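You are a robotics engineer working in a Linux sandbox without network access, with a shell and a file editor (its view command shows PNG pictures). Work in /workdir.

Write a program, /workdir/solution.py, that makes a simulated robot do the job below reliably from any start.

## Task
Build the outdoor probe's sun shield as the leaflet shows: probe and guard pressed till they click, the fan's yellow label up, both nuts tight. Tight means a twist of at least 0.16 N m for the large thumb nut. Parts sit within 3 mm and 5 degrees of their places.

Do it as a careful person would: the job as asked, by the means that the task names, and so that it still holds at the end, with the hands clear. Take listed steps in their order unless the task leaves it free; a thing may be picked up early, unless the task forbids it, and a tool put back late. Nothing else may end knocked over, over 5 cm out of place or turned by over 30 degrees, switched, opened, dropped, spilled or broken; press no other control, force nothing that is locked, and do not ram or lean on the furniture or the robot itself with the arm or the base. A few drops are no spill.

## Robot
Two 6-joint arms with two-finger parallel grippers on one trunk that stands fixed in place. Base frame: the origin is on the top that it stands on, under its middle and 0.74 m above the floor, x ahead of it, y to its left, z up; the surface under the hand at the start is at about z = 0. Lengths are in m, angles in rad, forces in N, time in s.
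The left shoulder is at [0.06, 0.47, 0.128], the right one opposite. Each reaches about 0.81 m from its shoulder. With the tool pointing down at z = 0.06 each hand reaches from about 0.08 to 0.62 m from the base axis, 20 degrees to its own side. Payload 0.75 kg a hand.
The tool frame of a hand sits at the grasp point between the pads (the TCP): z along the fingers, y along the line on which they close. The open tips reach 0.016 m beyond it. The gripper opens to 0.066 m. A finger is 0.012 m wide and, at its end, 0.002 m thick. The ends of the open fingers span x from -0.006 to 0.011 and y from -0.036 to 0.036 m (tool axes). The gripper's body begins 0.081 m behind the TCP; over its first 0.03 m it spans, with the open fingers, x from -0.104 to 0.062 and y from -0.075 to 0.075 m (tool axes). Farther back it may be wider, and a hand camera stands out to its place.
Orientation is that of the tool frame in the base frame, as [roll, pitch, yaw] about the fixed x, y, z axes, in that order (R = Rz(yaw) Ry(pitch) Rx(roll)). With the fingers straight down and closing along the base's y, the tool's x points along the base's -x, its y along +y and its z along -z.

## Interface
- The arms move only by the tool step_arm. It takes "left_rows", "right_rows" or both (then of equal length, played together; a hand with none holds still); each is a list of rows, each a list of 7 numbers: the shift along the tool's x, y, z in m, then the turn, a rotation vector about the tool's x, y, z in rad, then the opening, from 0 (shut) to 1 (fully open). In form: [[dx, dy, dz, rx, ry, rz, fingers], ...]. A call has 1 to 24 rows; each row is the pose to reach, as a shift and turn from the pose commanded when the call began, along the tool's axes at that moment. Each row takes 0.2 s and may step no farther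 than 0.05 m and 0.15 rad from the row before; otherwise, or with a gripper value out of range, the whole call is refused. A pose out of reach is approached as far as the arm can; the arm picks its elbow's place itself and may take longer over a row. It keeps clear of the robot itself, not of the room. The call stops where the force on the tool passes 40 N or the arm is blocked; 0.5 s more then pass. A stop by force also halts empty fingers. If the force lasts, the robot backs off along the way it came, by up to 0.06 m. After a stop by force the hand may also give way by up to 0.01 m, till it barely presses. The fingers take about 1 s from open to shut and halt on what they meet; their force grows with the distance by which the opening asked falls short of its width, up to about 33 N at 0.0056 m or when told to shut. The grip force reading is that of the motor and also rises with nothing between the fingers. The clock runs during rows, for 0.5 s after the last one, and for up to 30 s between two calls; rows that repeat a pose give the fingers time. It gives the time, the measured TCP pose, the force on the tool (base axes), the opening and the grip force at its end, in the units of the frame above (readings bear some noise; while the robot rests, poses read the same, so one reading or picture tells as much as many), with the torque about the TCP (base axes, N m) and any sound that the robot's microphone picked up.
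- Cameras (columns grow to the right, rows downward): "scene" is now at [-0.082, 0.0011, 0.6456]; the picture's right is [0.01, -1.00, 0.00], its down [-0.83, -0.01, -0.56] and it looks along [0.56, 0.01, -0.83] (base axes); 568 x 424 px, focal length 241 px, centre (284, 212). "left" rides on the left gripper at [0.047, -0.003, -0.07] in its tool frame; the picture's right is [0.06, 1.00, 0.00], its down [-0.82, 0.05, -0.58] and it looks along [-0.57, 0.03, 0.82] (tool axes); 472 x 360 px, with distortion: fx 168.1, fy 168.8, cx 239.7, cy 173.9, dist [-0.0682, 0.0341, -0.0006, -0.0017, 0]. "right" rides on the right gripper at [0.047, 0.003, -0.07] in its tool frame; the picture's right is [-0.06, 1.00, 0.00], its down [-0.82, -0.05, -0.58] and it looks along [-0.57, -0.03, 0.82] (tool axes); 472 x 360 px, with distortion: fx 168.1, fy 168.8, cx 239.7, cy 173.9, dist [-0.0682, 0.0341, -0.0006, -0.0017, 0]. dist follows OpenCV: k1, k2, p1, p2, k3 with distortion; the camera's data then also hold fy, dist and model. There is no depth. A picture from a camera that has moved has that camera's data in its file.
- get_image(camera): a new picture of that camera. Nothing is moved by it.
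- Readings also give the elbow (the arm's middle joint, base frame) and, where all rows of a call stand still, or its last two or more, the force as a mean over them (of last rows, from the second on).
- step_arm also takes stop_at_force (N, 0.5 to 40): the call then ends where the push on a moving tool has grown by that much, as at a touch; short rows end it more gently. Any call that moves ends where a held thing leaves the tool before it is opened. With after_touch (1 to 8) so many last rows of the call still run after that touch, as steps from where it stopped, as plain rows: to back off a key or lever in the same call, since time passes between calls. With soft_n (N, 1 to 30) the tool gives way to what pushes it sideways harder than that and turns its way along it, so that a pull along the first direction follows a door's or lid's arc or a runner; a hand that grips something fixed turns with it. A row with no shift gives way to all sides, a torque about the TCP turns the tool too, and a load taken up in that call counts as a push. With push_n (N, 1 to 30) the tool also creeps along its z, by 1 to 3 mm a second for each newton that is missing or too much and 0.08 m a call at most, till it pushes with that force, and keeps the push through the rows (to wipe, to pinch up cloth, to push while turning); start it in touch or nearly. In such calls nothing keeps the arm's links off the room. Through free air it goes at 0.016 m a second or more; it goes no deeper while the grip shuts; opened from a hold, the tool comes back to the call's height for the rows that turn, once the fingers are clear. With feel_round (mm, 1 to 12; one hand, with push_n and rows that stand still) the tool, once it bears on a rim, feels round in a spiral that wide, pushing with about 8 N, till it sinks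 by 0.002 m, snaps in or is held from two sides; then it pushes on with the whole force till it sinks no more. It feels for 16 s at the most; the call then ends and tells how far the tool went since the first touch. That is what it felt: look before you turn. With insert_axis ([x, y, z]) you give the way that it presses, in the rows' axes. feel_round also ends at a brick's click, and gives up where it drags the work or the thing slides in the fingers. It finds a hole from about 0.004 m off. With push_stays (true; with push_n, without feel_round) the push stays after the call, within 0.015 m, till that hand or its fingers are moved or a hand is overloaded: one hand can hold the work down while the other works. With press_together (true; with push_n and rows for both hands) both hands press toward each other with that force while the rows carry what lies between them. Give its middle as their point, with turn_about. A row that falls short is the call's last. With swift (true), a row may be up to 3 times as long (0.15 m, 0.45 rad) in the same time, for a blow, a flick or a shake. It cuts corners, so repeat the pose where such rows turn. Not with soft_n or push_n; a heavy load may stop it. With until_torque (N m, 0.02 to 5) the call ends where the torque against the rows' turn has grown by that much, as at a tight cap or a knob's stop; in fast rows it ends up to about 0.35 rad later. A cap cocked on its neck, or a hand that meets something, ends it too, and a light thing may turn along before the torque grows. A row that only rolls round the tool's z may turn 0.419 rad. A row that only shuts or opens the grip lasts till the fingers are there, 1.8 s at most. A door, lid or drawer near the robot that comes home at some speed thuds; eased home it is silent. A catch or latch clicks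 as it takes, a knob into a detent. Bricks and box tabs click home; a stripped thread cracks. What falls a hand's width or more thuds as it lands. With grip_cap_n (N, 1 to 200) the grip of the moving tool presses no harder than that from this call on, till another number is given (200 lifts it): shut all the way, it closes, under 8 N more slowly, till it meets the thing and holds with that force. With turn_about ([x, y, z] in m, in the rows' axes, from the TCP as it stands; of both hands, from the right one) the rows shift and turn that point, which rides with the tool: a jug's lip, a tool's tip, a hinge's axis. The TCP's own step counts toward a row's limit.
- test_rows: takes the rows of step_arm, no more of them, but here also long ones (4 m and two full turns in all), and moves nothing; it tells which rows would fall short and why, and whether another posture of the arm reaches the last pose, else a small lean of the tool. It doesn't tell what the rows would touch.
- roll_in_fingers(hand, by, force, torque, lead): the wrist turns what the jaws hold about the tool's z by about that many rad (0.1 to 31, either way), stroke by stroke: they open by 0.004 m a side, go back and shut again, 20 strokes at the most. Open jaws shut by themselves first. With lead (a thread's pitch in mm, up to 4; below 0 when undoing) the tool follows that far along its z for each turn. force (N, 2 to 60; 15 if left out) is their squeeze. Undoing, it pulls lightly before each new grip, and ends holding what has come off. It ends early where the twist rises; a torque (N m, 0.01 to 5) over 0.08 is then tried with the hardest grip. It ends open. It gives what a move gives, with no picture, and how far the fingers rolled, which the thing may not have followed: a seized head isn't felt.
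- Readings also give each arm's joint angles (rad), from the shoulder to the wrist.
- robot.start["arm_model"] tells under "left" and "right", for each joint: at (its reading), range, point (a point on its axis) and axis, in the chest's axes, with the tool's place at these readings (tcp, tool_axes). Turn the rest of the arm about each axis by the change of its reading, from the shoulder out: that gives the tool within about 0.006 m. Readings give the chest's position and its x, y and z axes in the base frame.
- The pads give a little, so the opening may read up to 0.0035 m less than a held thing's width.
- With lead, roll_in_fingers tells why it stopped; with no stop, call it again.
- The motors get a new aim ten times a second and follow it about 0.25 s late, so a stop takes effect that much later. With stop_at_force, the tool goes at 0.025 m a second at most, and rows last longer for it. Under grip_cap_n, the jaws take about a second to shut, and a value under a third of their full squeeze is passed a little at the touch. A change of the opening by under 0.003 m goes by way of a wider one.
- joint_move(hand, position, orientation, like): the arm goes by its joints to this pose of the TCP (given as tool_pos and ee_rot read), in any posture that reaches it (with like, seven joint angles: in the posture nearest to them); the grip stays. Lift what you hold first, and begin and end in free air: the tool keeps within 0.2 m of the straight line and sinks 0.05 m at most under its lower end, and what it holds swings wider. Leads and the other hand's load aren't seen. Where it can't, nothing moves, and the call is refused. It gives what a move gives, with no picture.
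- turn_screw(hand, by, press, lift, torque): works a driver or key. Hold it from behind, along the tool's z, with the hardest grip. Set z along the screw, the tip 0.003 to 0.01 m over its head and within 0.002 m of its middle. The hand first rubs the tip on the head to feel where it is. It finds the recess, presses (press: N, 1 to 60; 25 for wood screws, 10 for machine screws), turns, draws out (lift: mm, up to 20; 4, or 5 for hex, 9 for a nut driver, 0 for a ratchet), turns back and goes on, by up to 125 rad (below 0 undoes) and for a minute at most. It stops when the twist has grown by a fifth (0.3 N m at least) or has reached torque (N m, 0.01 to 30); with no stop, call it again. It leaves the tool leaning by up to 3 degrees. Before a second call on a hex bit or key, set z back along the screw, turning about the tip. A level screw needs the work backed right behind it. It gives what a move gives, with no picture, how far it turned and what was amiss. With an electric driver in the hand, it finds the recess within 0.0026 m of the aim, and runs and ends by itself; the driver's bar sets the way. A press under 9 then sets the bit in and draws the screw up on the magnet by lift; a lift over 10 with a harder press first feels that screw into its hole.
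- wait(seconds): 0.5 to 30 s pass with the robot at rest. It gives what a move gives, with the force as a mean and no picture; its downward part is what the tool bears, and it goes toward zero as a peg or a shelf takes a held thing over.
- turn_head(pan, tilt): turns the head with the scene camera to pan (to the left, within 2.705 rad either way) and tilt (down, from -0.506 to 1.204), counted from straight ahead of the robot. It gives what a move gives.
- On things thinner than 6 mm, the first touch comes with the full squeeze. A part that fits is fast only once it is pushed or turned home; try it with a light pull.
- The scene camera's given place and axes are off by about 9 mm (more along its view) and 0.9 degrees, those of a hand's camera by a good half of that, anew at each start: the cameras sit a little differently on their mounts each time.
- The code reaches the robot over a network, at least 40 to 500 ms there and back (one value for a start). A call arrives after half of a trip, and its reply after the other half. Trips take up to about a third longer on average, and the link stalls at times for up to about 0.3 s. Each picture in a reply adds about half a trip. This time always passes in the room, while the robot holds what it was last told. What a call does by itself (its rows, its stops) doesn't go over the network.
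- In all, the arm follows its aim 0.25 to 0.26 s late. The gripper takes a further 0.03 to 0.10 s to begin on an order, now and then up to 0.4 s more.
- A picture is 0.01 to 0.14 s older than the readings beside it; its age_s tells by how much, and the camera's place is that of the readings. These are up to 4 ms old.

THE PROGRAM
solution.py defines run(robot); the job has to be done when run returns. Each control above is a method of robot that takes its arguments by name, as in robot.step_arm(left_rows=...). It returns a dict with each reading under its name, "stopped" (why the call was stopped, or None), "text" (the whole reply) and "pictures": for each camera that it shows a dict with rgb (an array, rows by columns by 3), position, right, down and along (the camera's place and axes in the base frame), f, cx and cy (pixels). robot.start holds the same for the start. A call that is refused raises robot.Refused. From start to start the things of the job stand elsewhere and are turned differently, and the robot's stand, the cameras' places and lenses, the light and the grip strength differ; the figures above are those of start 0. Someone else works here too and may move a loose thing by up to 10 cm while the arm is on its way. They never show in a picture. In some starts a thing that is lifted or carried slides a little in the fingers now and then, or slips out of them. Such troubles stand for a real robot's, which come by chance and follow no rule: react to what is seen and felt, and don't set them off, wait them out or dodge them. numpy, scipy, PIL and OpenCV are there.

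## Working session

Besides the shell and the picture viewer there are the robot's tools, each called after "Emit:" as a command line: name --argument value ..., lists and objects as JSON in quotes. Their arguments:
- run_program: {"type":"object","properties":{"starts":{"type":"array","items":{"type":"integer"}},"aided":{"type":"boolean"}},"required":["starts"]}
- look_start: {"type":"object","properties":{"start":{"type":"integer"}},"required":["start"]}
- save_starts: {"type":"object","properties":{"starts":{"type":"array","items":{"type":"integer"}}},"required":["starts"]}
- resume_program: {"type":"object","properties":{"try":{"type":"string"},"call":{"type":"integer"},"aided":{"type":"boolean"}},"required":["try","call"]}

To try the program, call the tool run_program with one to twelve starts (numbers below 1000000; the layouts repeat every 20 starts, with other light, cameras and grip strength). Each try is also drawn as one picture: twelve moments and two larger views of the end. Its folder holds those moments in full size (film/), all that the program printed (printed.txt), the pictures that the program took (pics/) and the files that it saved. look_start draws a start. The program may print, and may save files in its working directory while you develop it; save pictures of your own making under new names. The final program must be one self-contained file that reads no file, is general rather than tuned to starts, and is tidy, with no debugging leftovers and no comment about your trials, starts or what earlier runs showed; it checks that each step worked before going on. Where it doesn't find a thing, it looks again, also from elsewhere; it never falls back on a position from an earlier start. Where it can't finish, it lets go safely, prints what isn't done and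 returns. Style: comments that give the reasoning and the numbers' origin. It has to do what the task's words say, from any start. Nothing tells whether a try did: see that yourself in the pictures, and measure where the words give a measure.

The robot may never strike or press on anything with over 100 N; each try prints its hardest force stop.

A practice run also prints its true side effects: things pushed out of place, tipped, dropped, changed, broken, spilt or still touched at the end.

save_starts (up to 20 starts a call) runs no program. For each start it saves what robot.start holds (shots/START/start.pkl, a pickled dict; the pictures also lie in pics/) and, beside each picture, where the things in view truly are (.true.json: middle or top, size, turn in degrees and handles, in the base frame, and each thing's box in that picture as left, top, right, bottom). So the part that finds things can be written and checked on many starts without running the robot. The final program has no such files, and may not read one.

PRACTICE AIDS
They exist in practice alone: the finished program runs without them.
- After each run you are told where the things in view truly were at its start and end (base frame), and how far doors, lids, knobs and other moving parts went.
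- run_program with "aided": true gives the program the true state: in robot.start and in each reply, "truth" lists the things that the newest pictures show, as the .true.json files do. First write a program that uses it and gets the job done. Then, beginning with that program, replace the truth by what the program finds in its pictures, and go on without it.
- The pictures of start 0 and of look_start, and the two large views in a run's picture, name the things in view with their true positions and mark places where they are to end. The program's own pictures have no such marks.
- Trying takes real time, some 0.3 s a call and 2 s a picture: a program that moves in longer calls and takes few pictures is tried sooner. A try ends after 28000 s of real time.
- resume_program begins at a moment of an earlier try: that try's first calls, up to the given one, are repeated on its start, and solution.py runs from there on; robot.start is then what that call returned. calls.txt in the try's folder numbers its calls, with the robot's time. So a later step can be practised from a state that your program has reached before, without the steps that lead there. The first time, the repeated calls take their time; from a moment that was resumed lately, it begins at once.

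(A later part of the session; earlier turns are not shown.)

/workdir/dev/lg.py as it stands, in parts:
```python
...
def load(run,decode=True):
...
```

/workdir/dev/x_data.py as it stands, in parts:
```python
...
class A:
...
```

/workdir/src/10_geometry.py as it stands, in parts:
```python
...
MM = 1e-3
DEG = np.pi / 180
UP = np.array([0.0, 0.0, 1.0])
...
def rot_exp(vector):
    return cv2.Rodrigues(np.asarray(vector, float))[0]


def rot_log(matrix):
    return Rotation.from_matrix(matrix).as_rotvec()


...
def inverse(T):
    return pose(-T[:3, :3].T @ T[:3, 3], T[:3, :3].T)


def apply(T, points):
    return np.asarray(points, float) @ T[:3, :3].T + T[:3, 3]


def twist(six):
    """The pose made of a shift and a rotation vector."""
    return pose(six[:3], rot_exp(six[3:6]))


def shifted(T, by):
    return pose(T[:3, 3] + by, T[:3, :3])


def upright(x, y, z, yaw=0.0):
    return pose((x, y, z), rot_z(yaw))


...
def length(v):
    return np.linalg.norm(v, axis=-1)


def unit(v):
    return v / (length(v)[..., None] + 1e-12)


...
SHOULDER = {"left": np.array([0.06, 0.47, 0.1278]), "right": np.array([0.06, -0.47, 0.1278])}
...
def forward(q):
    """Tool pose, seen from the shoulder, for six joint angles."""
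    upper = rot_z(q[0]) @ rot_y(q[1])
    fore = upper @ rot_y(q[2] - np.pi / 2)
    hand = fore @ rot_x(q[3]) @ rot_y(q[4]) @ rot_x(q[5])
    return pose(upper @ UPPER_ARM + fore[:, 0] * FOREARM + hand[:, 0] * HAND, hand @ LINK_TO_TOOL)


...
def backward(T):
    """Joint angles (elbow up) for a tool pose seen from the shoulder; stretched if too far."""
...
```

View /workdir/v/a.png

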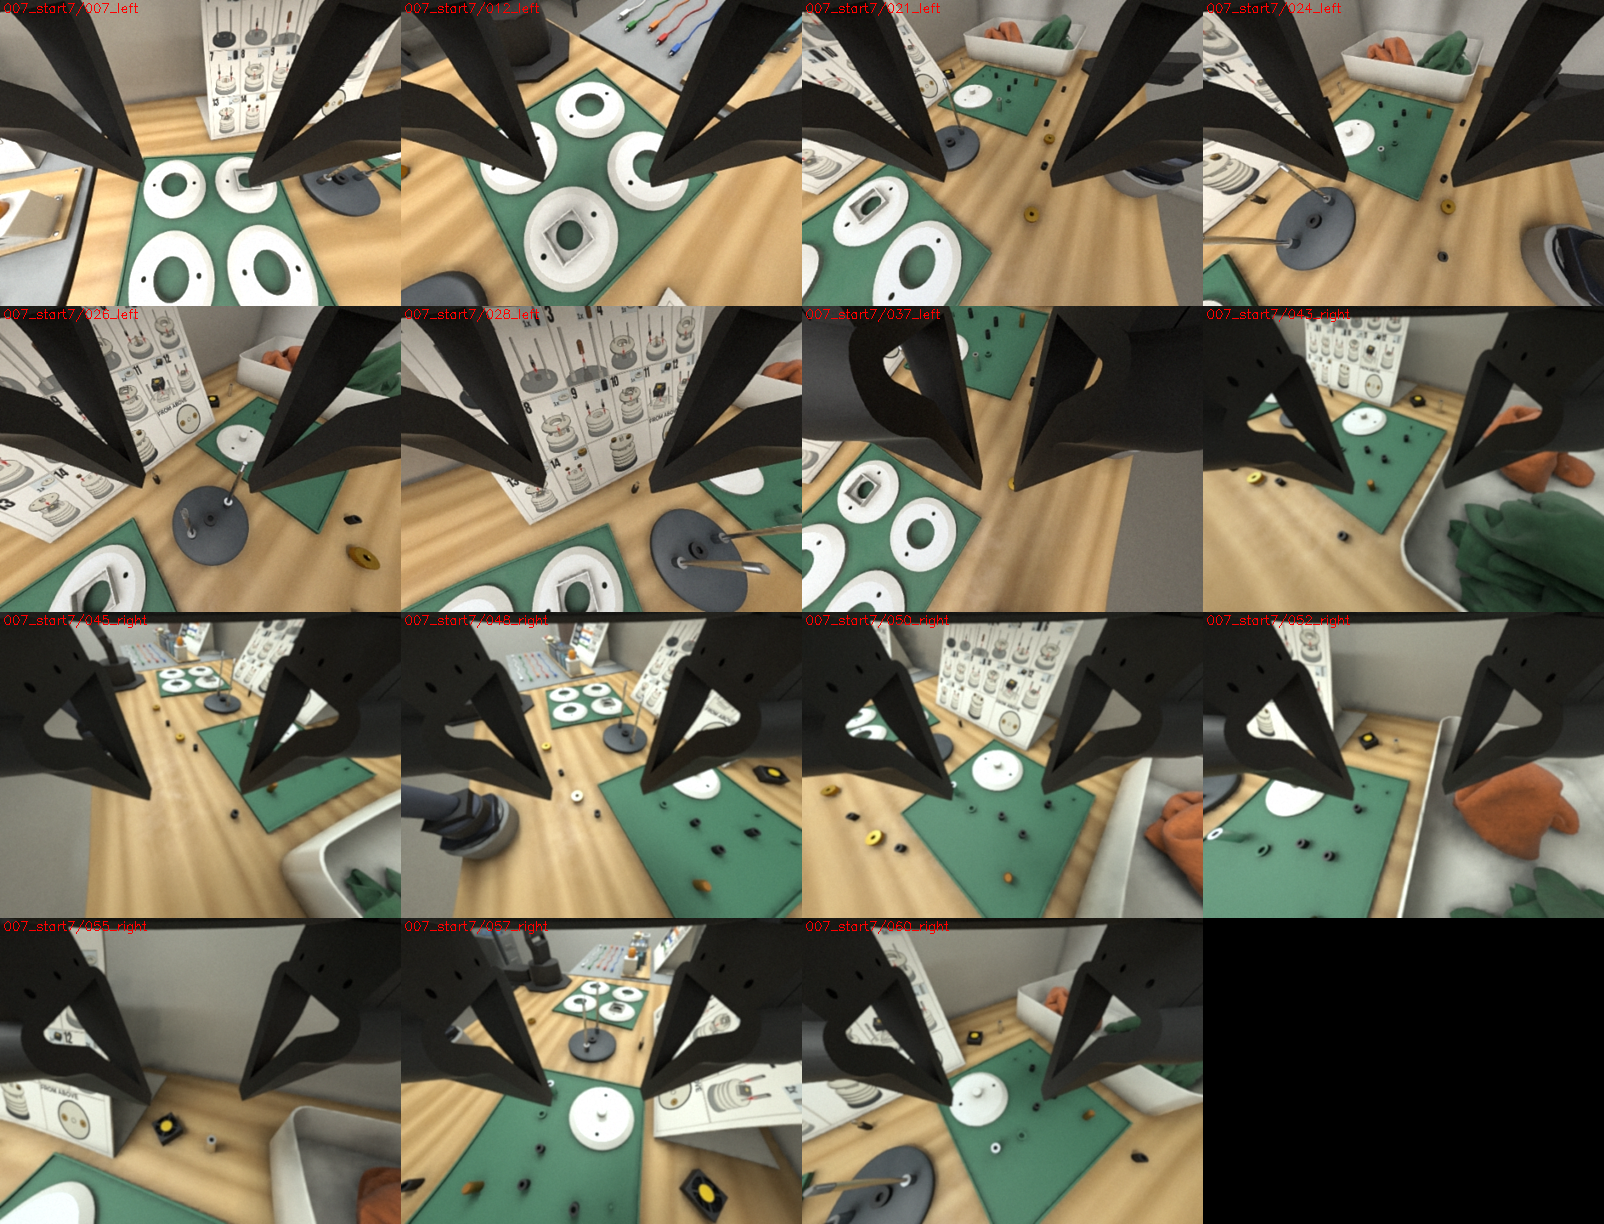

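View /workdir/v/b.png

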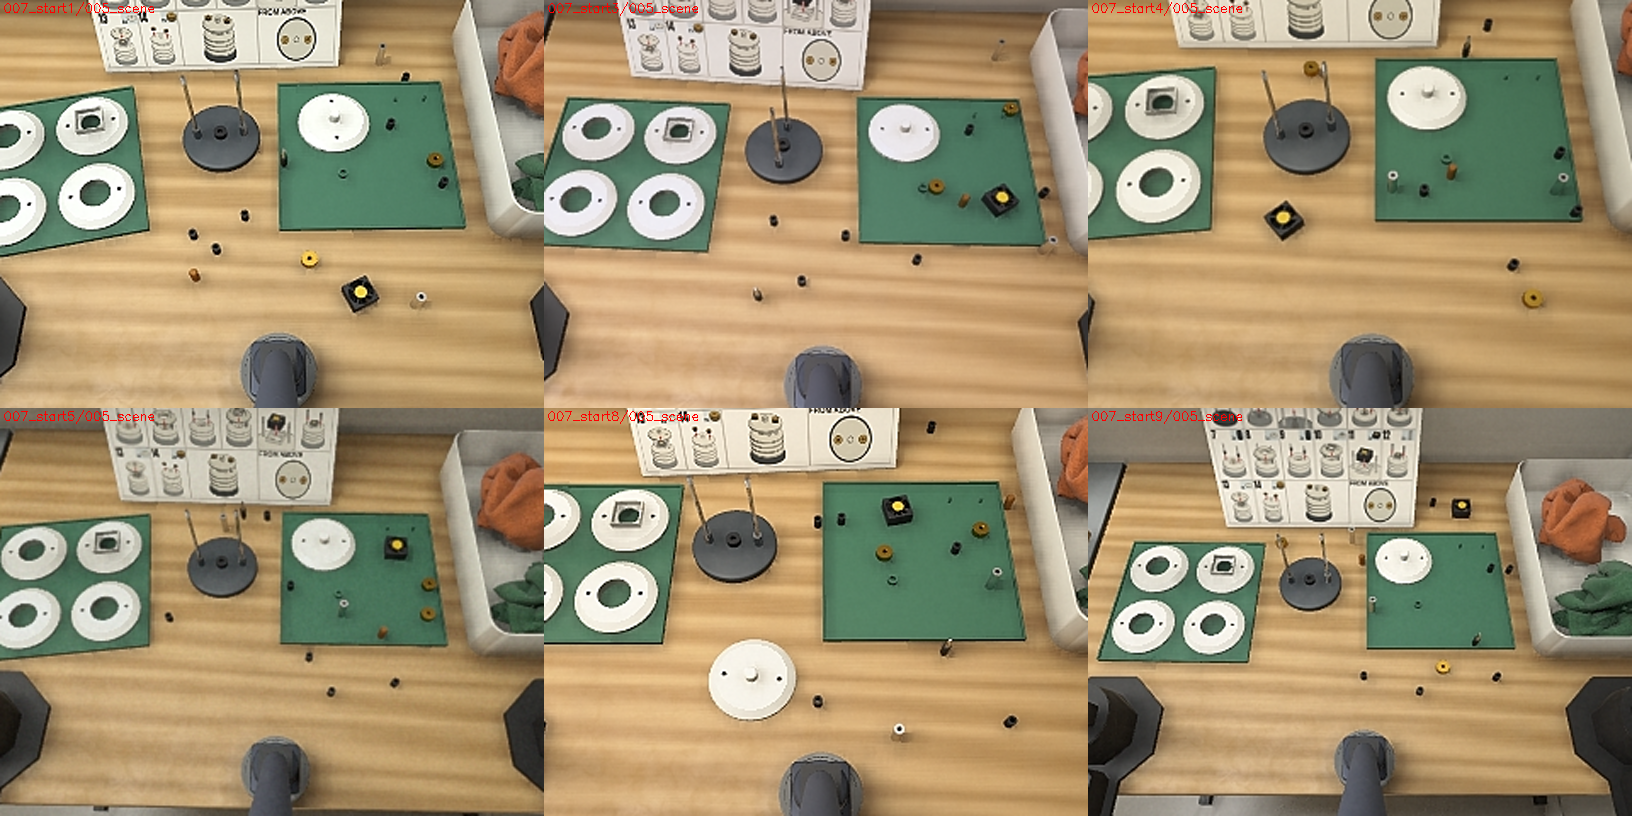

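```bash
cd /workdir
cat > src/20_vision.py <<'E'


# ----------------------------------------------------------------------------
# Pictures, and fitting outlines to their edges
# ----------------------------------------------------------------------------

class Unknown:
    """A few numbers to be fitted, with what is expected of them beforehand."""

    def __init__(self, spread, mean=None):
        self.spread = np.array(spread, float)
        self.mean = np.zeros(len(self.spread)) if mean is None else np.array(mean, float)
        self.value = self.mean.copy()


class Body:
    """A pose to be fitted: a guess, a shift along the parent's axes and a turn in place."""

    def __init__(self, guess, spread):
        self.guess, self.change = guess, Unknown(spread)

    @property
    def pose(self):
        change = self.change.value
        return pose(self.guess[:3, 3] + change[:3], rot_exp(change[3:]) @ self.guess[:3, :3])


class View:
    """One picture with its lens; `place` gives its camera's pose from the `unknowns`."""

    def __init__(self, picture, place, unknowns):
        self.rgb = np.asarray(picture["rgb"], np.float32)
        self.focal = np.array([picture["f"], picture.get("fy", picture["f"])])
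        # The given centre counts from the picture's corner, indices from a pixel's middle.
        self.centre = np.array([picture["cx"], picture["cy"]]) - 0.5
        self.distortion = np.array(picture.get("dist", np.zeros(5)), float)
        self.place, self.unknowns = place, unknowns
        self.hidden = np.zeros(self.rgb.shape[:2], bool)

    def pixels(self, seen):
        """Pixels of points given in the camera's axes."""
        flat = seen[..., :2] / np.maximum(seen[..., 2:], 2 * MM)
        x, y = np.clip(flat[..., 0], -4, 4), np.clip(flat[..., 1], -4, 4)
        k1, k2, p1, p2 = self.distortion[:4]
        r2 = x * x + y * y
        gain = 1 + k1 * r2 + k2 * r2 * r2
        bent = np.stack([x * gain + 2 * p1 * x * y + p2 * (r2 + 2 * x * x),
                         y * gain + p1 * (r2 + 2 * y * y) + 2 * p2 * x * y], -1)
        return bent * self.focal + self.centre

    def project(self, points):
        return self.pixels(apply(inverse(self.place()), points))

    def on_level(self, pixels, height):
        """Where the rays through these pixels meet a level plane."""
        lens = np.array([[self.focal[0], 0, self.centre[0]], [0, self.focal[1], self.centre[1]], [0, 0, 1]])
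        flat = cv2.undistortPoints(np.array(pixels, float).reshape(-1, 1, 2), lens, self.distortion)[:, 0]
        camera = self.place()
        rays = np.c_[flat, np.ones(len(flat))] @ camera[:3, :3].T
        return camera[:3, 3] + rays * (height - camera[2, 3]) / np.minimum(rays[:, 2:], -0.01)

    def shows(self, pixels, border=3):
        rows, columns = self.hidden.shape
        u, v = np.round(pixels[..., 0]), np.round(pixels[..., 1])
        inside = (u >= border) & (u < columns - border) & (v >= border) & (v < rows - border)
        return inside & ~self.hidden[np.clip(v, 0, rows - 1).astype(int), np.clip(u, 0, columns - 1).astype(int)]


def sample(image, pixels):
    """The image's values between its pixels."""
    at = [pixels[..., 1], pixels[..., 0]]
    if image.ndim == 2:
        return ndimage.map_coordinates(image, at, order=1, mode="nearest")
    return np.stack([sample(image[..., k], pixels) for k in range(image.shape[2])], -1)


# How an edge changes from outside to inside, as weights on red, green and blue. White stands
# out from both wood and green board in blue; bare metal mirrors the room, so any change counts.
LIGHTER = (0.0, 0.35, 0.65)
DARKER = (-0.45, -0.45, -0.1)
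LESS_BLUE = (0.0, 0.0, -1.0)
ANY = (0.0, 0.0, 0.0)


def outline(points, along, outward, contrast):
    """Edge points as rows: place, direction of the edge, outward direction, contrast."""
    return np.hstack([np.broadcast_to(np.asarray(part, float), np.shape(points))
                      for part in (points, along, outward, contrast)])


def circle(radius, height, count, contrast, centre=(0.0, 0.0)):
    angles = (np.arange(count) + 0.5) * 2 * np.pi / count
    outward = np.stack([np.cos(angles), np.sin(angles), 0 * angles], 1)
    return outline(outward * radius + (*centre, height), np.cross(UP, outward), outward, contrast)


def segment(start, end, outward, count, contrast):
    start, end = np.array(start, float), np.array(end, float)
    share = (np.arange(count)[:, None] + 0.5) / count
    return outline(start + (end - start) * share, unit(end - start), outward, contrast)


def facing(edges, eye, rise=0.0):
    """How squarely the wall at each edge point faces the eye; `rise` tips the wall upward."""
    normal = edges[:, 6:9] * np.cos(rise) + UP * np.sin(rise)
    return (unit(eye - edges[:, :3]) * normal).sum(1)


def flanks(radius, bottom, top, eye, count, contrast, centre=(0.0, 0.0)):
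    """The two straight sides of an upright cylinder as seen from the eye."""
    toward = eye[:2] - centre
    half = np.arccos(min(1.0, radius / (length(toward) + 1e-9)))
    sides = []
    for angle in np.arctan2(toward[1], toward[0]) + np.array([half, -half]):
        outward = np.array([np.cos(angle), np.sin(angle), 0])
        foot = outward * radius + (*centre, 0)
        sides.append(segment(foot + UP * bottom, foot + UP * top, outward, count, contrast))
    return np.vstack(sides)[:2 * count if half > 0.7 else 0]


def clear_of(edges, eye, radius, bottom, top, centre=(0.0, 0.0)):
    """The edge points that an upright cylinder does not hide from the eye."""
    start, ray = edges[:, :3], eye - edges[:, :3]
    climb = np.where(abs(ray[:, 2]) < 1e-9, 1e-9, ray[:, 2])
    ends = np.sort(np.clip(np.stack([bottom - start[:, 2], top - start[:, 2]]) / climb, 0, 1), 0)
    offset = start[:, :2] - centre
    nearest = np.clip(-(offset * ray[:, :2]).sum(1) / ((ray[:, :2] ** 2).sum(1) + 1e-12), *ends)
    return edges[(ends[1] <= ends[0]) | (length(offset + ray[:, :2] * nearest[:, None]) > radius)]


def edge_pixels(view, relative, edges):
    """Pixels and outward normals of edge points on a thing at `relative` to the camera."""
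    def at(points):
        return view.pixels(apply(relative, points))
    pixels = at(edges[:, :3])
    along = unit(at(edges[:, :3] + 1e-4 * edges[:, 3:6]) - pixels)
    normals = np.stack([along[:, 1], -along[:, 0]], 1)
    side = ((at(edges[:, :3] + 1e-4 * edges[:, 6:9]) - pixels) * normals).sum(1)
    return pixels, normals * np.where(side < 0, -1, 1)[:, None]


def contrast_of(change, weights):
    """How strongly a change of colour from outside to inside is the expected one."""
    return np.where(weights.any(-1), (change * weights).sum(-1), length(change) / np.sqrt(3))


class Sighting:
    """An outline in one view. `relative` gives the thing's pose in the camera's axes."""

    FAINTEST = 4.0  # grey levels per pixel: about twice what the grain alone gives

    def __init__(self, view, shape, relative, unknowns, masked=True):
        self.view, self.shape, self.relative, self.unknowns = view, shape, relative, unknowns
        self.masked = masked
        self.expected = 0
        self.points = self.found = self.normals = self.weights = None

    def match(self, reach):
        """Look for the picture's edge within `reach` pixels of each point of the outline."""
        relative = self.relative()
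        edges = self.shape(inverse(relative)[:3, 3])
        edges = edges[apply(relative, edges[:, :3])[:, 2] > 0.02]
        pixels, normals = edge_pixels(self.view, relative, edges)
        if self.masked:
            shown = self.view.shows(pixels)
        else:
            shown = np.all((pixels > 3) & (pixels < np.array(self.view.hidden.shape[::-1]) - 4), 1)
        edges, pixels, normals = edges[shown], pixels[shown], normals[shown]
        steps = np.arange(-reach - 2.5, reach + 2.51, 0.5)
        profile = sample(self.view.rgb, pixels[:, None] + normals[:, None] * steps[:, None])
        slope = contrast_of(-2 * np.gradient(profile, axis=1), edges[:, None, 9:])
        best = np.argmax(slope * np.exp(-0.5 * (steps / reach) ** 2) * (abs(steps) <= reach), 1)
        offset, peak = steps[best], slope[np.arange(len(best)), best]
        for _ in range(4):  # the edge lies at the centre of weight of the slope round its peak
            mass = np.maximum(slope - 0.3 * peak[:, None], 0) * np.clip(2.2 - abs(steps - offset[:, None]), 0, 1)
            offset = (mass * steps).sum(1) / (mass.sum(1) + 1e-9)
        good = peak > self.FAINTEST
        self.expected = len(edges)
        self.points, self.normals = edges[good, :3], normals[good]
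        self.found = (pixels + normals * offset[:, None])[good]
        self.weights = np.minimum(peak[good] / (4 * self.FAINTEST), 1)

    def misfit(self, nudge=0.0):
        seen = apply(self.relative(), self.points) + nudge
        return ((self.view.pixels(seen) - self.found) * self.normals).sum(1)

    def agreeing(self, within=0.8):
        """How many points of the outline lie on an edge of the picture."""
        return int((abs(self.misfit()) < within).sum())

    def slopes(self, unknown):
        """How the misfit changes with each number of an unknown, in units of its spread."""
        relative, misfit = self.relative(), self.misfit()
        by_place = np.stack([self.misfit(1e-5 * axis) - misfit for axis in np.eye(3)], 1) / 1e-5
        columns = []
        for k, spread in enumerate(unknown.spread):
            unknown.value[k] += 0.01 * spread
            columns.append((apply(self.relative() - relative, self.points) * by_place).sum(1) / 0.01)
            unknown.value[k] -= 0.01 * spread
        return np.stack(columns, 1)


def sight(view, shape, body):
    """A sighting of a thing that stands in the room."""
    return Sighting(view, shape, lambda: inverse(view.place()) @ body.pose, view.unknowns + [body.change])


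def fit(sightings, unknowns, reaches=(3, 2, 1.5, 1.5)):
    """Move the unknowns till the outlines lie on the edges; gives the share that then do."""
    ends = np.cumsum([0] + [len(u.spread) for u in unknowns])
    slots = {u: np.arange(a, b) for u, a, b in zip(unknowns, ends, ends[1:])}
    for reach in reaches:
        blocks = []
        for sighting in sightings:
            sighting.match(reach)
            free = [u for u in sighting.unknowns if u in slots]
            if free and len(sighting.points):
                blocks.append((np.concatenate([slots[u] for u in free]), sighting.misfit(), sighting.weights,
                               np.hstack([sighting.slopes(u) for u in free])))
        surprise = np.concatenate([(u.value - u.mean) / u.spread for u in unknowns])
        step = np.zeros(ends[-1])
        for tolerance in (reach / 2, reach / 3, reach / 5):  # reweighted, so stray edges drop out
            normal, pull = np.eye(ends[-1]), surprise.copy()
            for slot, misfit, weights, slopes in blocks:
                # Neighbouring points err together, so each is trusted to half a pixel only.
                trust = weights / 0.5**2 / (1 + ((misfit + slopes @ step[slot]) / tolerance) ** 2)
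                normal[np.ix_(slot, slot)] += slopes.T @ (slopes * trust[:, None])
                pull[slot] += slopes.T @ (trust * misfit)
            step = -np.linalg.solve(normal, pull)
        for u in unknowns:
            u.value += step[slots[u]] * u.spread
    return sum(s.agreeing() for s in sightings) / max(1, sum(s.expected for s in sightings))


def edge_score(view, relative, edges, shifts, gap=1.2, masked=True):
    """For each shift of a thing (camera's axes): how much of its outline shows as an edge, 0 to 1."""
    pixels, normals = edge_pixels(view, relative, edges)
    pixels = view.pixels(apply(relative, edges[:, :3]) + shifts[:, None])
    along = np.stack([-normals[:, 1], normals[:, 0]], 1)
    across = contrast_of(sample(view.rgb, pixels - gap * normals) - sample(view.rgb, pixels + gap * normals),
                         edges[:, 9:])
    # An edge that merely crosses the outline changes along it too, and is discounted by that.
    astray = length(sample(view.rgb, pixels - gap * along) - sample(view.rgb, pixels + gap * along)) / np.sqrt(3)
    shown = view.shows(pixels) if masked else np.ones(pixels.shape[:2], bool)
    score = np.maximum(across - astray, 0) / (abs(across) + 12)
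    return (score * shown).sum(1) / np.maximum(shown.sum(1), 0.5 * len(edges) + 1)


def grid(*axes):
    """All combinations of the given values, as rows."""
    return np.stack(np.meshgrid(*axes, indexing="ij"), -1).reshape(-1, len(axes)).astype(float)


def span(half, step):
    count = int(round(half / step))
    return np.arange(-count, count + 1) * step
E
cat > dev/cal3.py <<'E'
import sys,pickle; import lg
exec(open('../src/10_geometry.py').read()); exec(open('../src/20_vision.py').read())
np.set_printoptions(precision=1,suppress=True,linewidth=220,formatter={'float':lambda x:'%5.1f'%x})
def campose(p):
    u,_,v=np.linalg.svd(np.stack([p['right'],p['down'],p['along']],1)); return pose(p['position'],u@v)
def rp(o,s): return pose(o[s+'_tool_pos'],Rotation.from_euler('xyz',o[s+'_ee_rot']).as_matrix())
M={}
for s in ('left','right'):
    ms=[inverse(rp(d,s))@campose(d['pictures'][s]) for d in (pickle.load(open(f'../shots/{k}/start.pkl','rb')) for k in range(20))]
    M[s]=pose(np.mean([m[:3,3] for m in ms],0),Rotation.from_matrix([m[:3,:3] for m in ms]).mean().as_matrix())
    if __name__=='__main__' and '0' in sys.argv: print(s,np.round(M[s][:3,3],5).tolist(),np.round(rot_log(M[s][:3,:3]),4).tolist(),np.std([m[:3,3] for m in ms],0)*1e3,np.std([rot_log(m[:3,:3]) for m in ms],0)*1e3)
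def plate(kind):
    def shape(eye):
        rim=circle(.06,.0064,60,LIGHTER); e=[rim[facing(rim,eye,55*DEG)>0.08]]
        if kind=='louvre ring': e.append(circle(.025,.014,30,-np.array(LIGHTER)))
        if length(eye)**2/max(eye[2],1e-3)<.3: e+=[circle(.0037,.014,8,-np.array(LIGHTER),(x,0)) for x in (-.038,.038)]
        e=np.vstack(e)
        if kind=='fan deck': e=clear_of(e,eye,.028,.014,.024)
        return e
    return shape
MEAN={'left':[4.5,-2.5,3,-17.3,35,55],'right':[0]*6}
def setup(st):
    L=lg.load(f'007_start{st}'); views=[]; cal={s:Unknown([.03]*6+[.006]*3+[.006]*3+[.006]*3+[.01]*3,np.r_[MEAN[s],np.zeros(12)]*1e-3) for s in M}
    for i,(n,kw,o) in enumerate(L):
        if n=='note' and kw['tag'] in('survey','finger'):
            (s,p),=L[i+1][2]['pictures'].items(); q=backward(shifted(campose(p)@inverse(M[s]),-SHOULDER[s])); j=Unknown([.0004]*3+[.0015]*3)
            def place(s=s,q=q,j=j):
                c=cal[s].value; return shifted(twist(c[6:12]),SHOULDER[s])@forward(q+c[:6])@twist(j.value)@M[s]@twist(c[12:])
            v=View(p,place,[cal[s],j]); v.side=s; v.tag=kw['tag']; v.open=L[i-1][2][s+'_opening']; v.j=j; v.q=q; views.append(v)
    for s in M:
        m=cv2.dilate((np.percentile([v.rgb.max(2) for v in views if v.side==s and v.tag=='survey'],75,axis=0)<95).astype(np.uint8),np.ones((9,9)))>0
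        for v in views:
            if v.side==s: v.hidden=m
    return L,views,cal
if __name__=='__main__':
  for st in sys.argv[1:]:
    L,views,cal=setup(st); sv=[v for v in views if v.tag=='survey']
    B=[(t['name'],Body(upright(*t['centre'][:2],t['foot_top_z'][0],t['yaw']*DEG),[.0004,.0004,.0002,1e-4,1e-4,.01])) for t in L[0][2]['truth'] if t['name'] in('louvre ring','fan deck','shield roof')]
    for s in M:
        S=[sight(v,plate(k),b) for v in sv if v.side==s for k,b in B if length(v.place()[:3,3]-b.pose[:3,3])<.75]
        sh=fit(S,[cal[s]],(14,12,10,8,6,4,3)); sh=fit(S,[cal[s]]+[v.j for v in sv if v.side==s]+([b.change for k,b in B] if s=='left' else []),(3,2,1.5))
        print(st,s[0],'%.2f'%sh,cal[s].value*1e3,np.std([v.j.value for v in sv if v.side==s],0)*1e3)
    pickle.dump(({s:cal[s].value for s in M},[v.j.value for v in views]),open(f'/tmp/cal{st}.pkl','wb'))
E
cd dev; export OMP_NUM_THREADS=1 OPENBLAS_NUM_THREADS=1; (time python3 cal3.py 0 1 2 3 4) > /tmp/a.txt 2>&1 & python3 cal3.py 5 6 7 8 9 >/tmp/b.txt 2>&1; wait; cat /tmp/a.txt /tmp/b.txt | sort -k2,2 -s
```

```text
sys	0m0.469s
user	0m24.966s
real	0m29.681s
right [0.0472, 0.00283, -0.06942] [-0.4691, -0.498, 1.5745] [  0.2   0.2   0.2] [  1.1   1.4   0.8]
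left [0.0477, -0.00266, -0.06983] [-0.4898, -0.4617, 1.4594] [  1.2   1.3   0.2] [  1.0   1.3   0.6]
0 l 1.00 [  5.6  -6.7  -0.3 -17.7  37.3  57.6   7.0   2.9  -0.1  -2.2   6.2   0.0   2.6  -2.9  -0.5   3.4  -4.9  -3.5] [  0.1   0.1   0.1   0.2   0.4   0.2]
1 l 1.00 [  4.3   2.7  -8.2 -13.0 -24.8   4.9  -6.3  -1.6  -0.9   0.1   0.7  -0.0  -3.0  -2.1  -8.1   4.6  -1.0  -7.0] [  0.1   0.1   0.1   0.2   0.1   0.5]
2 l 0.99 [-22.7 -11.1   2.0  79.0  17.1   9.6   2.6  -3.1  -0.9   5.4   6.6  -1.1   2.2   3.3   5.1  -0.9   6.2  -2.2] [  0.1   0.1   0.1   0.4   0.2   0.4]
3 l 0.96 [ -5.1  -5.5   1.6  19.5 -19.5 -14.4  -4.6  -1.2  -1.4   0.3   1.3  -0.4   5.2  -2.2   1.9   4.0   5.5  -6.4] [  0.1   0.2   0.2   0.4   0.5   0.5]
4 l 1.00 [ 12.7   3.9  -2.0 -42.5  19.1  -0.6   3.6  -0.0  -0.2  -0.7  -2.4   0.3   2.1   2.6  -0.0   3.4  -0.0  -7.9] [  0.1   0.1   0.1   0.1   0.2   0.3]
5 l 1.00 [  0.9  -0.4   2.1  -0.9 -11.6  38.1  -1.3   1.9  -0.1   0.2  -1.5  -0.1  -1.5   0.5   6.3   2.9   0.2  -1.9] [  0.1   0.1   0.1   0.3   0.4   0.5]
6 l 1.00 [  8.3  -6.5   3.4 -25.5  42.2  83.1   9.6  -0.4   1.2   1.4   5.1   0.2  -3.6  -1.4  -8.8  -3.8  -3.4   2.0] [  0.1   0.1   0.1   0.2   0.2   0.3]
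7 l 0.99 [ -4.4  -1.1  -5.4  15.3   4.9  14.4   1.4  -1.8  -0.8   2.2   1.6  -0.4  -1.1  -0.5   6.6  10.0   1.7  -4.2] [  0.1   0.1   0.2   0.2   0.1   0.4]
8 l 0.98 [ -7.5   3.5   5.5  29.8   6.1 -70.3   4.6  -3.4   1.3   1.0  -5.5  -0.5  -3.7   0.3   1.3  -0.8   6.1 -12.1] [  0.2   0.1   0.2   0.3   0.4   0.4]
9 l 1.00 [ 18.2  -8.9  -1.9 -52.9  24.2  25.5   5.7   1.0   0.2  -1.0  10.3   0.5  -2.8  -1.4   3.3   6.5   7.2   1.5] [  0.1   0.1   0.1   0.4   0.3   0.3]
0 r 0.99 [ 13.6   6.3   2.5 -34.9 -10.0 -10.2   0.8   1.1  -2.7   1.1  -4.2   0.5   0.3  -2.2   4.2   5.8  -3.3  -3.8] [  0.1   0.1   0.1   0.4   0.3   0.6]
1 r 0.98 [ -1.0   0.2  -0.6   7.1  28.8  31.6   6.2  -0.2  -2.8   2.0   1.8  -0.0   0.2   0.3   6.3  -7.0  -7.4  -1.0] [  0.1   0.1   0.1   0.3   0.3   0.5]
2 r 0.35 [196.9  -4.5 -13.7 -87.7   6.4  72.5  72.3 -54.8  -9.8  12.4  -0.8   7.9  -1.2  -5.9   3.9 -26.8   0.2  10.1] [  0.2   0.2   0.3   0.8   0.6   0.8]
3 r 0.98 [ 13.1  -4.3 -21.0 -43.9  15.9 -45.7  -0.7   3.4  -5.0  -0.3   6.4   0.5  -1.2   0.6   0.1  -2.8  11.2   1.8] [  0.1   0.1   0.1   0.4   0.5   0.4]
4 r 0.96 [-12.8   0.7  -0.3  47.2  -8.6 -13.5  -0.2  -1.7  -4.4   7.8   0.2  -0.5   1.2  -1.8   0.3   1.9   0.8  -1.5] [  0.1   0.1   0.1   0.5   0.5   0.5]
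5 r 0.43 [-146.0  24.3 -40.5  14.1  56.9 -116.0 -42.1  62.8 -16.7   0.4 -27.5  -5.8  -1.1 -11.7   3.1 -22.8  -7.2 -20.7] [  0.6   0.4   0.3   0.9   1.2   1.3]
6 r 0.97 [ -5.8   3.6  -9.0  31.9  25.4  42.4   4.5  -2.1  -2.3   6.9   2.3  -0.2   2.6  -3.1  -1.6   6.1  -6.0   1.1] [  0.1   0.1   0.1   0.3   0.4   0.4]
7 r 0.42 [153.4   0.1  -1.5 -10.3 -34.2  80.7  57.4 -54.5   3.2  -0.7   2.9   6.1  -0.5   3.1  -7.4   0.5  -4.5   7.9] [  0.3   0.3   0.2   0.9   0.5   1.4]
8 r 0.98 [  9.2   1.6  10.7 -40.2  52.6 -25.3  11.4   2.9   3.1  -2.4  -2.1   0.4  -5.6  -1.3  -3.3   2.7  -0.3  -2.8] [  0.1   0.1   0.0   0.3   0.3   0.2]
9 r 0.98 [ -5.6  -3.5   2.7  23.5 -10.4 -65.0  -0.7  -0.3  -2.9   2.1  -0.3  -0.2   0.3  -1.0   4.2  -1.7   6.8  -4.1] [  0.1   0.1   0.1   0.2   0.3   0.3]
```

```bash
cd /workdir/dev; cat > t5.py <<'E'
from cal3 import *
for st in (0,1,2,6):
    L=lg.load(f'007_start{st}',False)
    for s in M:
        d=[];r=[];A=[];b=[]
        for i,(n,kw,o) in enumerate(L):
            if n=='note' and kw['tag'] in('survey','finger') and s in L[i+1][2]['pictures']:
                C=campose(L[i+1][2]['pictures'][s]); T=rp(L[i-1][2],s); d.append(C[:3,3]-(T@M[s])[:3,3]); r.append(rot_log((inverse(T@M[s])@C)[:3,:3]))
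                A.append(np.c_[T[:3,:3],np.eye(3)]); b.append(C[:3,3]-T[:3,3])
        x=np.linalg.lstsq(np.vstack(A),np.concatenate(b))[0]
        print(st,s,x*1e3,(np.vstack(A)@x-np.concatenate(b)).reshape(-1,3).std(0)*1e3,np.mean(r,0)*1e3,np.std(r,0)*1e3)
        if st==0 and s=='left': print(np.array(d).T*1e3)
E
python3 t5.py
```

```text
0 left [ 47.4  -2.9 -70.1   0.1  -1.7  -0.4] [  0.1   0.1   0.1] [ -0.3   0.6  -0.1] [  0.7   0.4   0.7]
[[  0.3   0.4   0.1  -0.2  -0.2  -0.2   0.1   0.1  -0.1   0.0  -0.1   0.1   0.1]
 [ -1.8  -1.4  -1.1  -1.9  -1.4  -2.1  -2.3  -2.1  -1.9  -2.3  -2.3  -1.9  -2.0]
 [ -0.0   0.0  -0.3  -0.0   0.1  -0.0  -0.2  -0.0  -0.1  -0.1  -0.4  -0.0  -0.0]]
0 right [ 47.1   2.8 -70.0  -0.1   0.0  -0.6] [  0.2   0.2   0.1] [  0.5   0.0  -0.9] [  0.7   0.4   0.9]
1 left [ 47.2  -2.8 -69.7  -0.7   1.8   0.2] [  0.2   0.1   0.1] [ -0.5   0.2   1.3] [  1.1   0.9   0.6]
1 right [ 47.3   2.8 -69.8   0.1  -0.1  -0.4] [  0.2   0.1   0.2] [ -0.2  -1.3   0.1] [  0.7   0.9   0.8]
2 left [ 47.3  -2.7 -70.1   1.4  -1.4  -0.2] [  0.1   0.1   0.1] [ -0.2  -0.2   0.0] [  0.8   0.9   0.7]
2 right [ 47.2   2.9 -69.5  -0.1   0.1  -0.2] [  0.1   0.1   0.2] [  1.0   0.0   0.4] [  0.7   0.7   0.7]
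6 left [ 47.4  -2.7 -70.2  -0.7   1.3  -0.3] [  0.1   0.1   0.2] [ -1.3  -0.6   1.7] [  1.3   0.7   0.6]
6 right [ 47.3   2.7 -70.1  -0.1  -0.1  -0.7] [  0.1   0.1   0.1] [  0.8  -1.8   0.8] [  1.0   0.4   0.7]
```

```bash
cd /workdir && ls && cat src/10_geometry.py
```

```text
dev
pics
runs
shots
solution.py
src
start0
tools
v
import re

import cv2
import numpy as np
from scipy import ndimage
from scipy.optimize import least_squares
from scipy.spatial.transform import Rotation

MM = 1e-3
DEG = np.pi / 180
UP = np.array([0.0, 0.0, 1.0])


class Setback(Exception):
    """A step did not work; the caller may try it again or give up."""


# ----------------------------------------------------------------------------
# Poses (4 x 4 matrices) and the arms' kinematics
# ----------------------------------------------------------------------------

def rot_x(a):
    c, s = np.cos(a), np.sin(a)
    return np.array([[1, 0, 0], [0, c, -s], [0, s, c]])


def rot_y(a):
    c, s = np.cos(a), np.sin(a)
    return np.array([[c, 0, s], [0, 1, 0], [-s, 0, c]])


def rot_z(a):
    c, s = np.cos(a), np.sin(a)
    return np.array([[c, -s, 0], [s, c, 0], [0, 0, 1]])


def rot_exp(vector):
    return cv2.Rodrigues(np.asarray(vector, float))[0]


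def rot_log(matrix):
    return Rotation.from_matrix(matrix).as_rotvec()


def pose(position=(0, 0, 0), rotation=None):
    T = np.eye(4)
    T[:3, 3] = position
    if rotation is not None:
        T[:3, :3] = rotation
    return T


def inverse(T):
    return pose(-T[:3, :3].T @ T[:3, 3], T[:3, :3].T)


def apply(T, points):
    return np.asarray(points, float) @ T[:3, :3].T + T[:3, 3]


def twist(six):
    """The pose made of a shift and a rotation vector."""
    return pose(six[:3], rot_exp(six[3:6]))


def shifted(T, by):
    return pose(T[:3, 3] + by, T[:3, :3])


def upright(x, y, z, yaw=0.0):
    return pose((x, y, z), rot_z(yaw))


def yaw_of(T):
    return np.arctan2(T[1, 0], T[0, 0])


def tilt_of(T):
    return np.arccos(np.clip(T[2, 2], -1, 1))


def wrap(angle, period=2 * np.pi):
    return (angle + period / 2) % period - period / 2


def length(v):
    return np.linalg.norm(v, axis=-1)


def unit(v):
    return v / (length(v)[..., None] + 1e-12)


def hand_rotation(heading, lean=0.0):
    """Fingers down, the camera looking toward `heading`; `lean` swings the tips that way."""
    return rot_z(heading) @ rot_y(-lean) @ np.diag([-1.0, 1.0, -1.0])


# Link lengths and joint ranges as robot.start["arm_model"] gives them.
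SHOULDER = {"left": np.array([0.06, 0.47, 0.1278]), "right": np.array([0.06, -0.47, 0.1278])}
UPPER_ARM = np.array([0.0596, 0.0, 0.3])
FOREARM, HAND = 0.3, 0.1998
JOINT_MIN = np.array([-3.05, -1.81, 0.04, -3.05, -1.83, -3.05])
JOINT_MAX = np.array([3.05, 1.22, 3.10, 3.05, 2.19, 3.05])
LINK_TO_TOOL = np.array([[0.0, 0, 1], [0, 1, 0], [-1, 0, 0]])
FULL_STRETCH = length(UPPER_ARM) + FOREARM


def forward(q):
    """Tool pose, seen from the shoulder, for six joint angles."""
    upper = rot_z(q[0]) @ rot_y(q[1])
    fore = upper @ rot_y(q[2] - np.pi / 2)
    hand = fore @ rot_x(q[3]) @ rot_y(q[4]) @ rot_x(q[5])
    return pose(upper @ UPPER_ARM + fore[:, 0] * FOREARM + hand[:, 0] * HAND, hand @ LINK_TO_TOOL)


def wrist_of(T):
    return T[:3, 3] - T[:3, 2] * HAND


def backward(T):
    """Joint angles (elbow up) for a tool pose seen from the shoulder; stretched if too far."""
    wrist, upper = wrist_of(T), length(UPPER_ARM)
    span = np.clip(length(wrist), 0.05, FULL_STRETCH - 1e-6)
    rise = np.arctan2(wrist[2], length(wrist[:2]))
    at_shoulder = np.arccos((upper**2 + span**2 - FOREARM**2) / (2 * upper * span))
    at_wrist = np.arccos((FOREARM**2 + span**2 - upper**2) / (2 * FOREARM * span))
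    waist = np.arctan2(wrist[1], wrist[0])
    shoulder = np.arctan2(UPPER_ARM[2], UPPER_ARM[0]) - rise - at_shoulder
    dip = at_wrist - rise
    M = (rot_z(waist) @ rot_y(dip)).T @ T[:3, :3] @ LINK_TO_TOOL.T
    return np.array([waist, shoulder, dip + np.pi / 2 - shoulder, np.arctan2(M[1, 0], -M[2, 0]),
                     np.arccos(np.clip(M[0, 0], -1, 1)), np.arctan2(M[0, 1], M[0, 2])])
```

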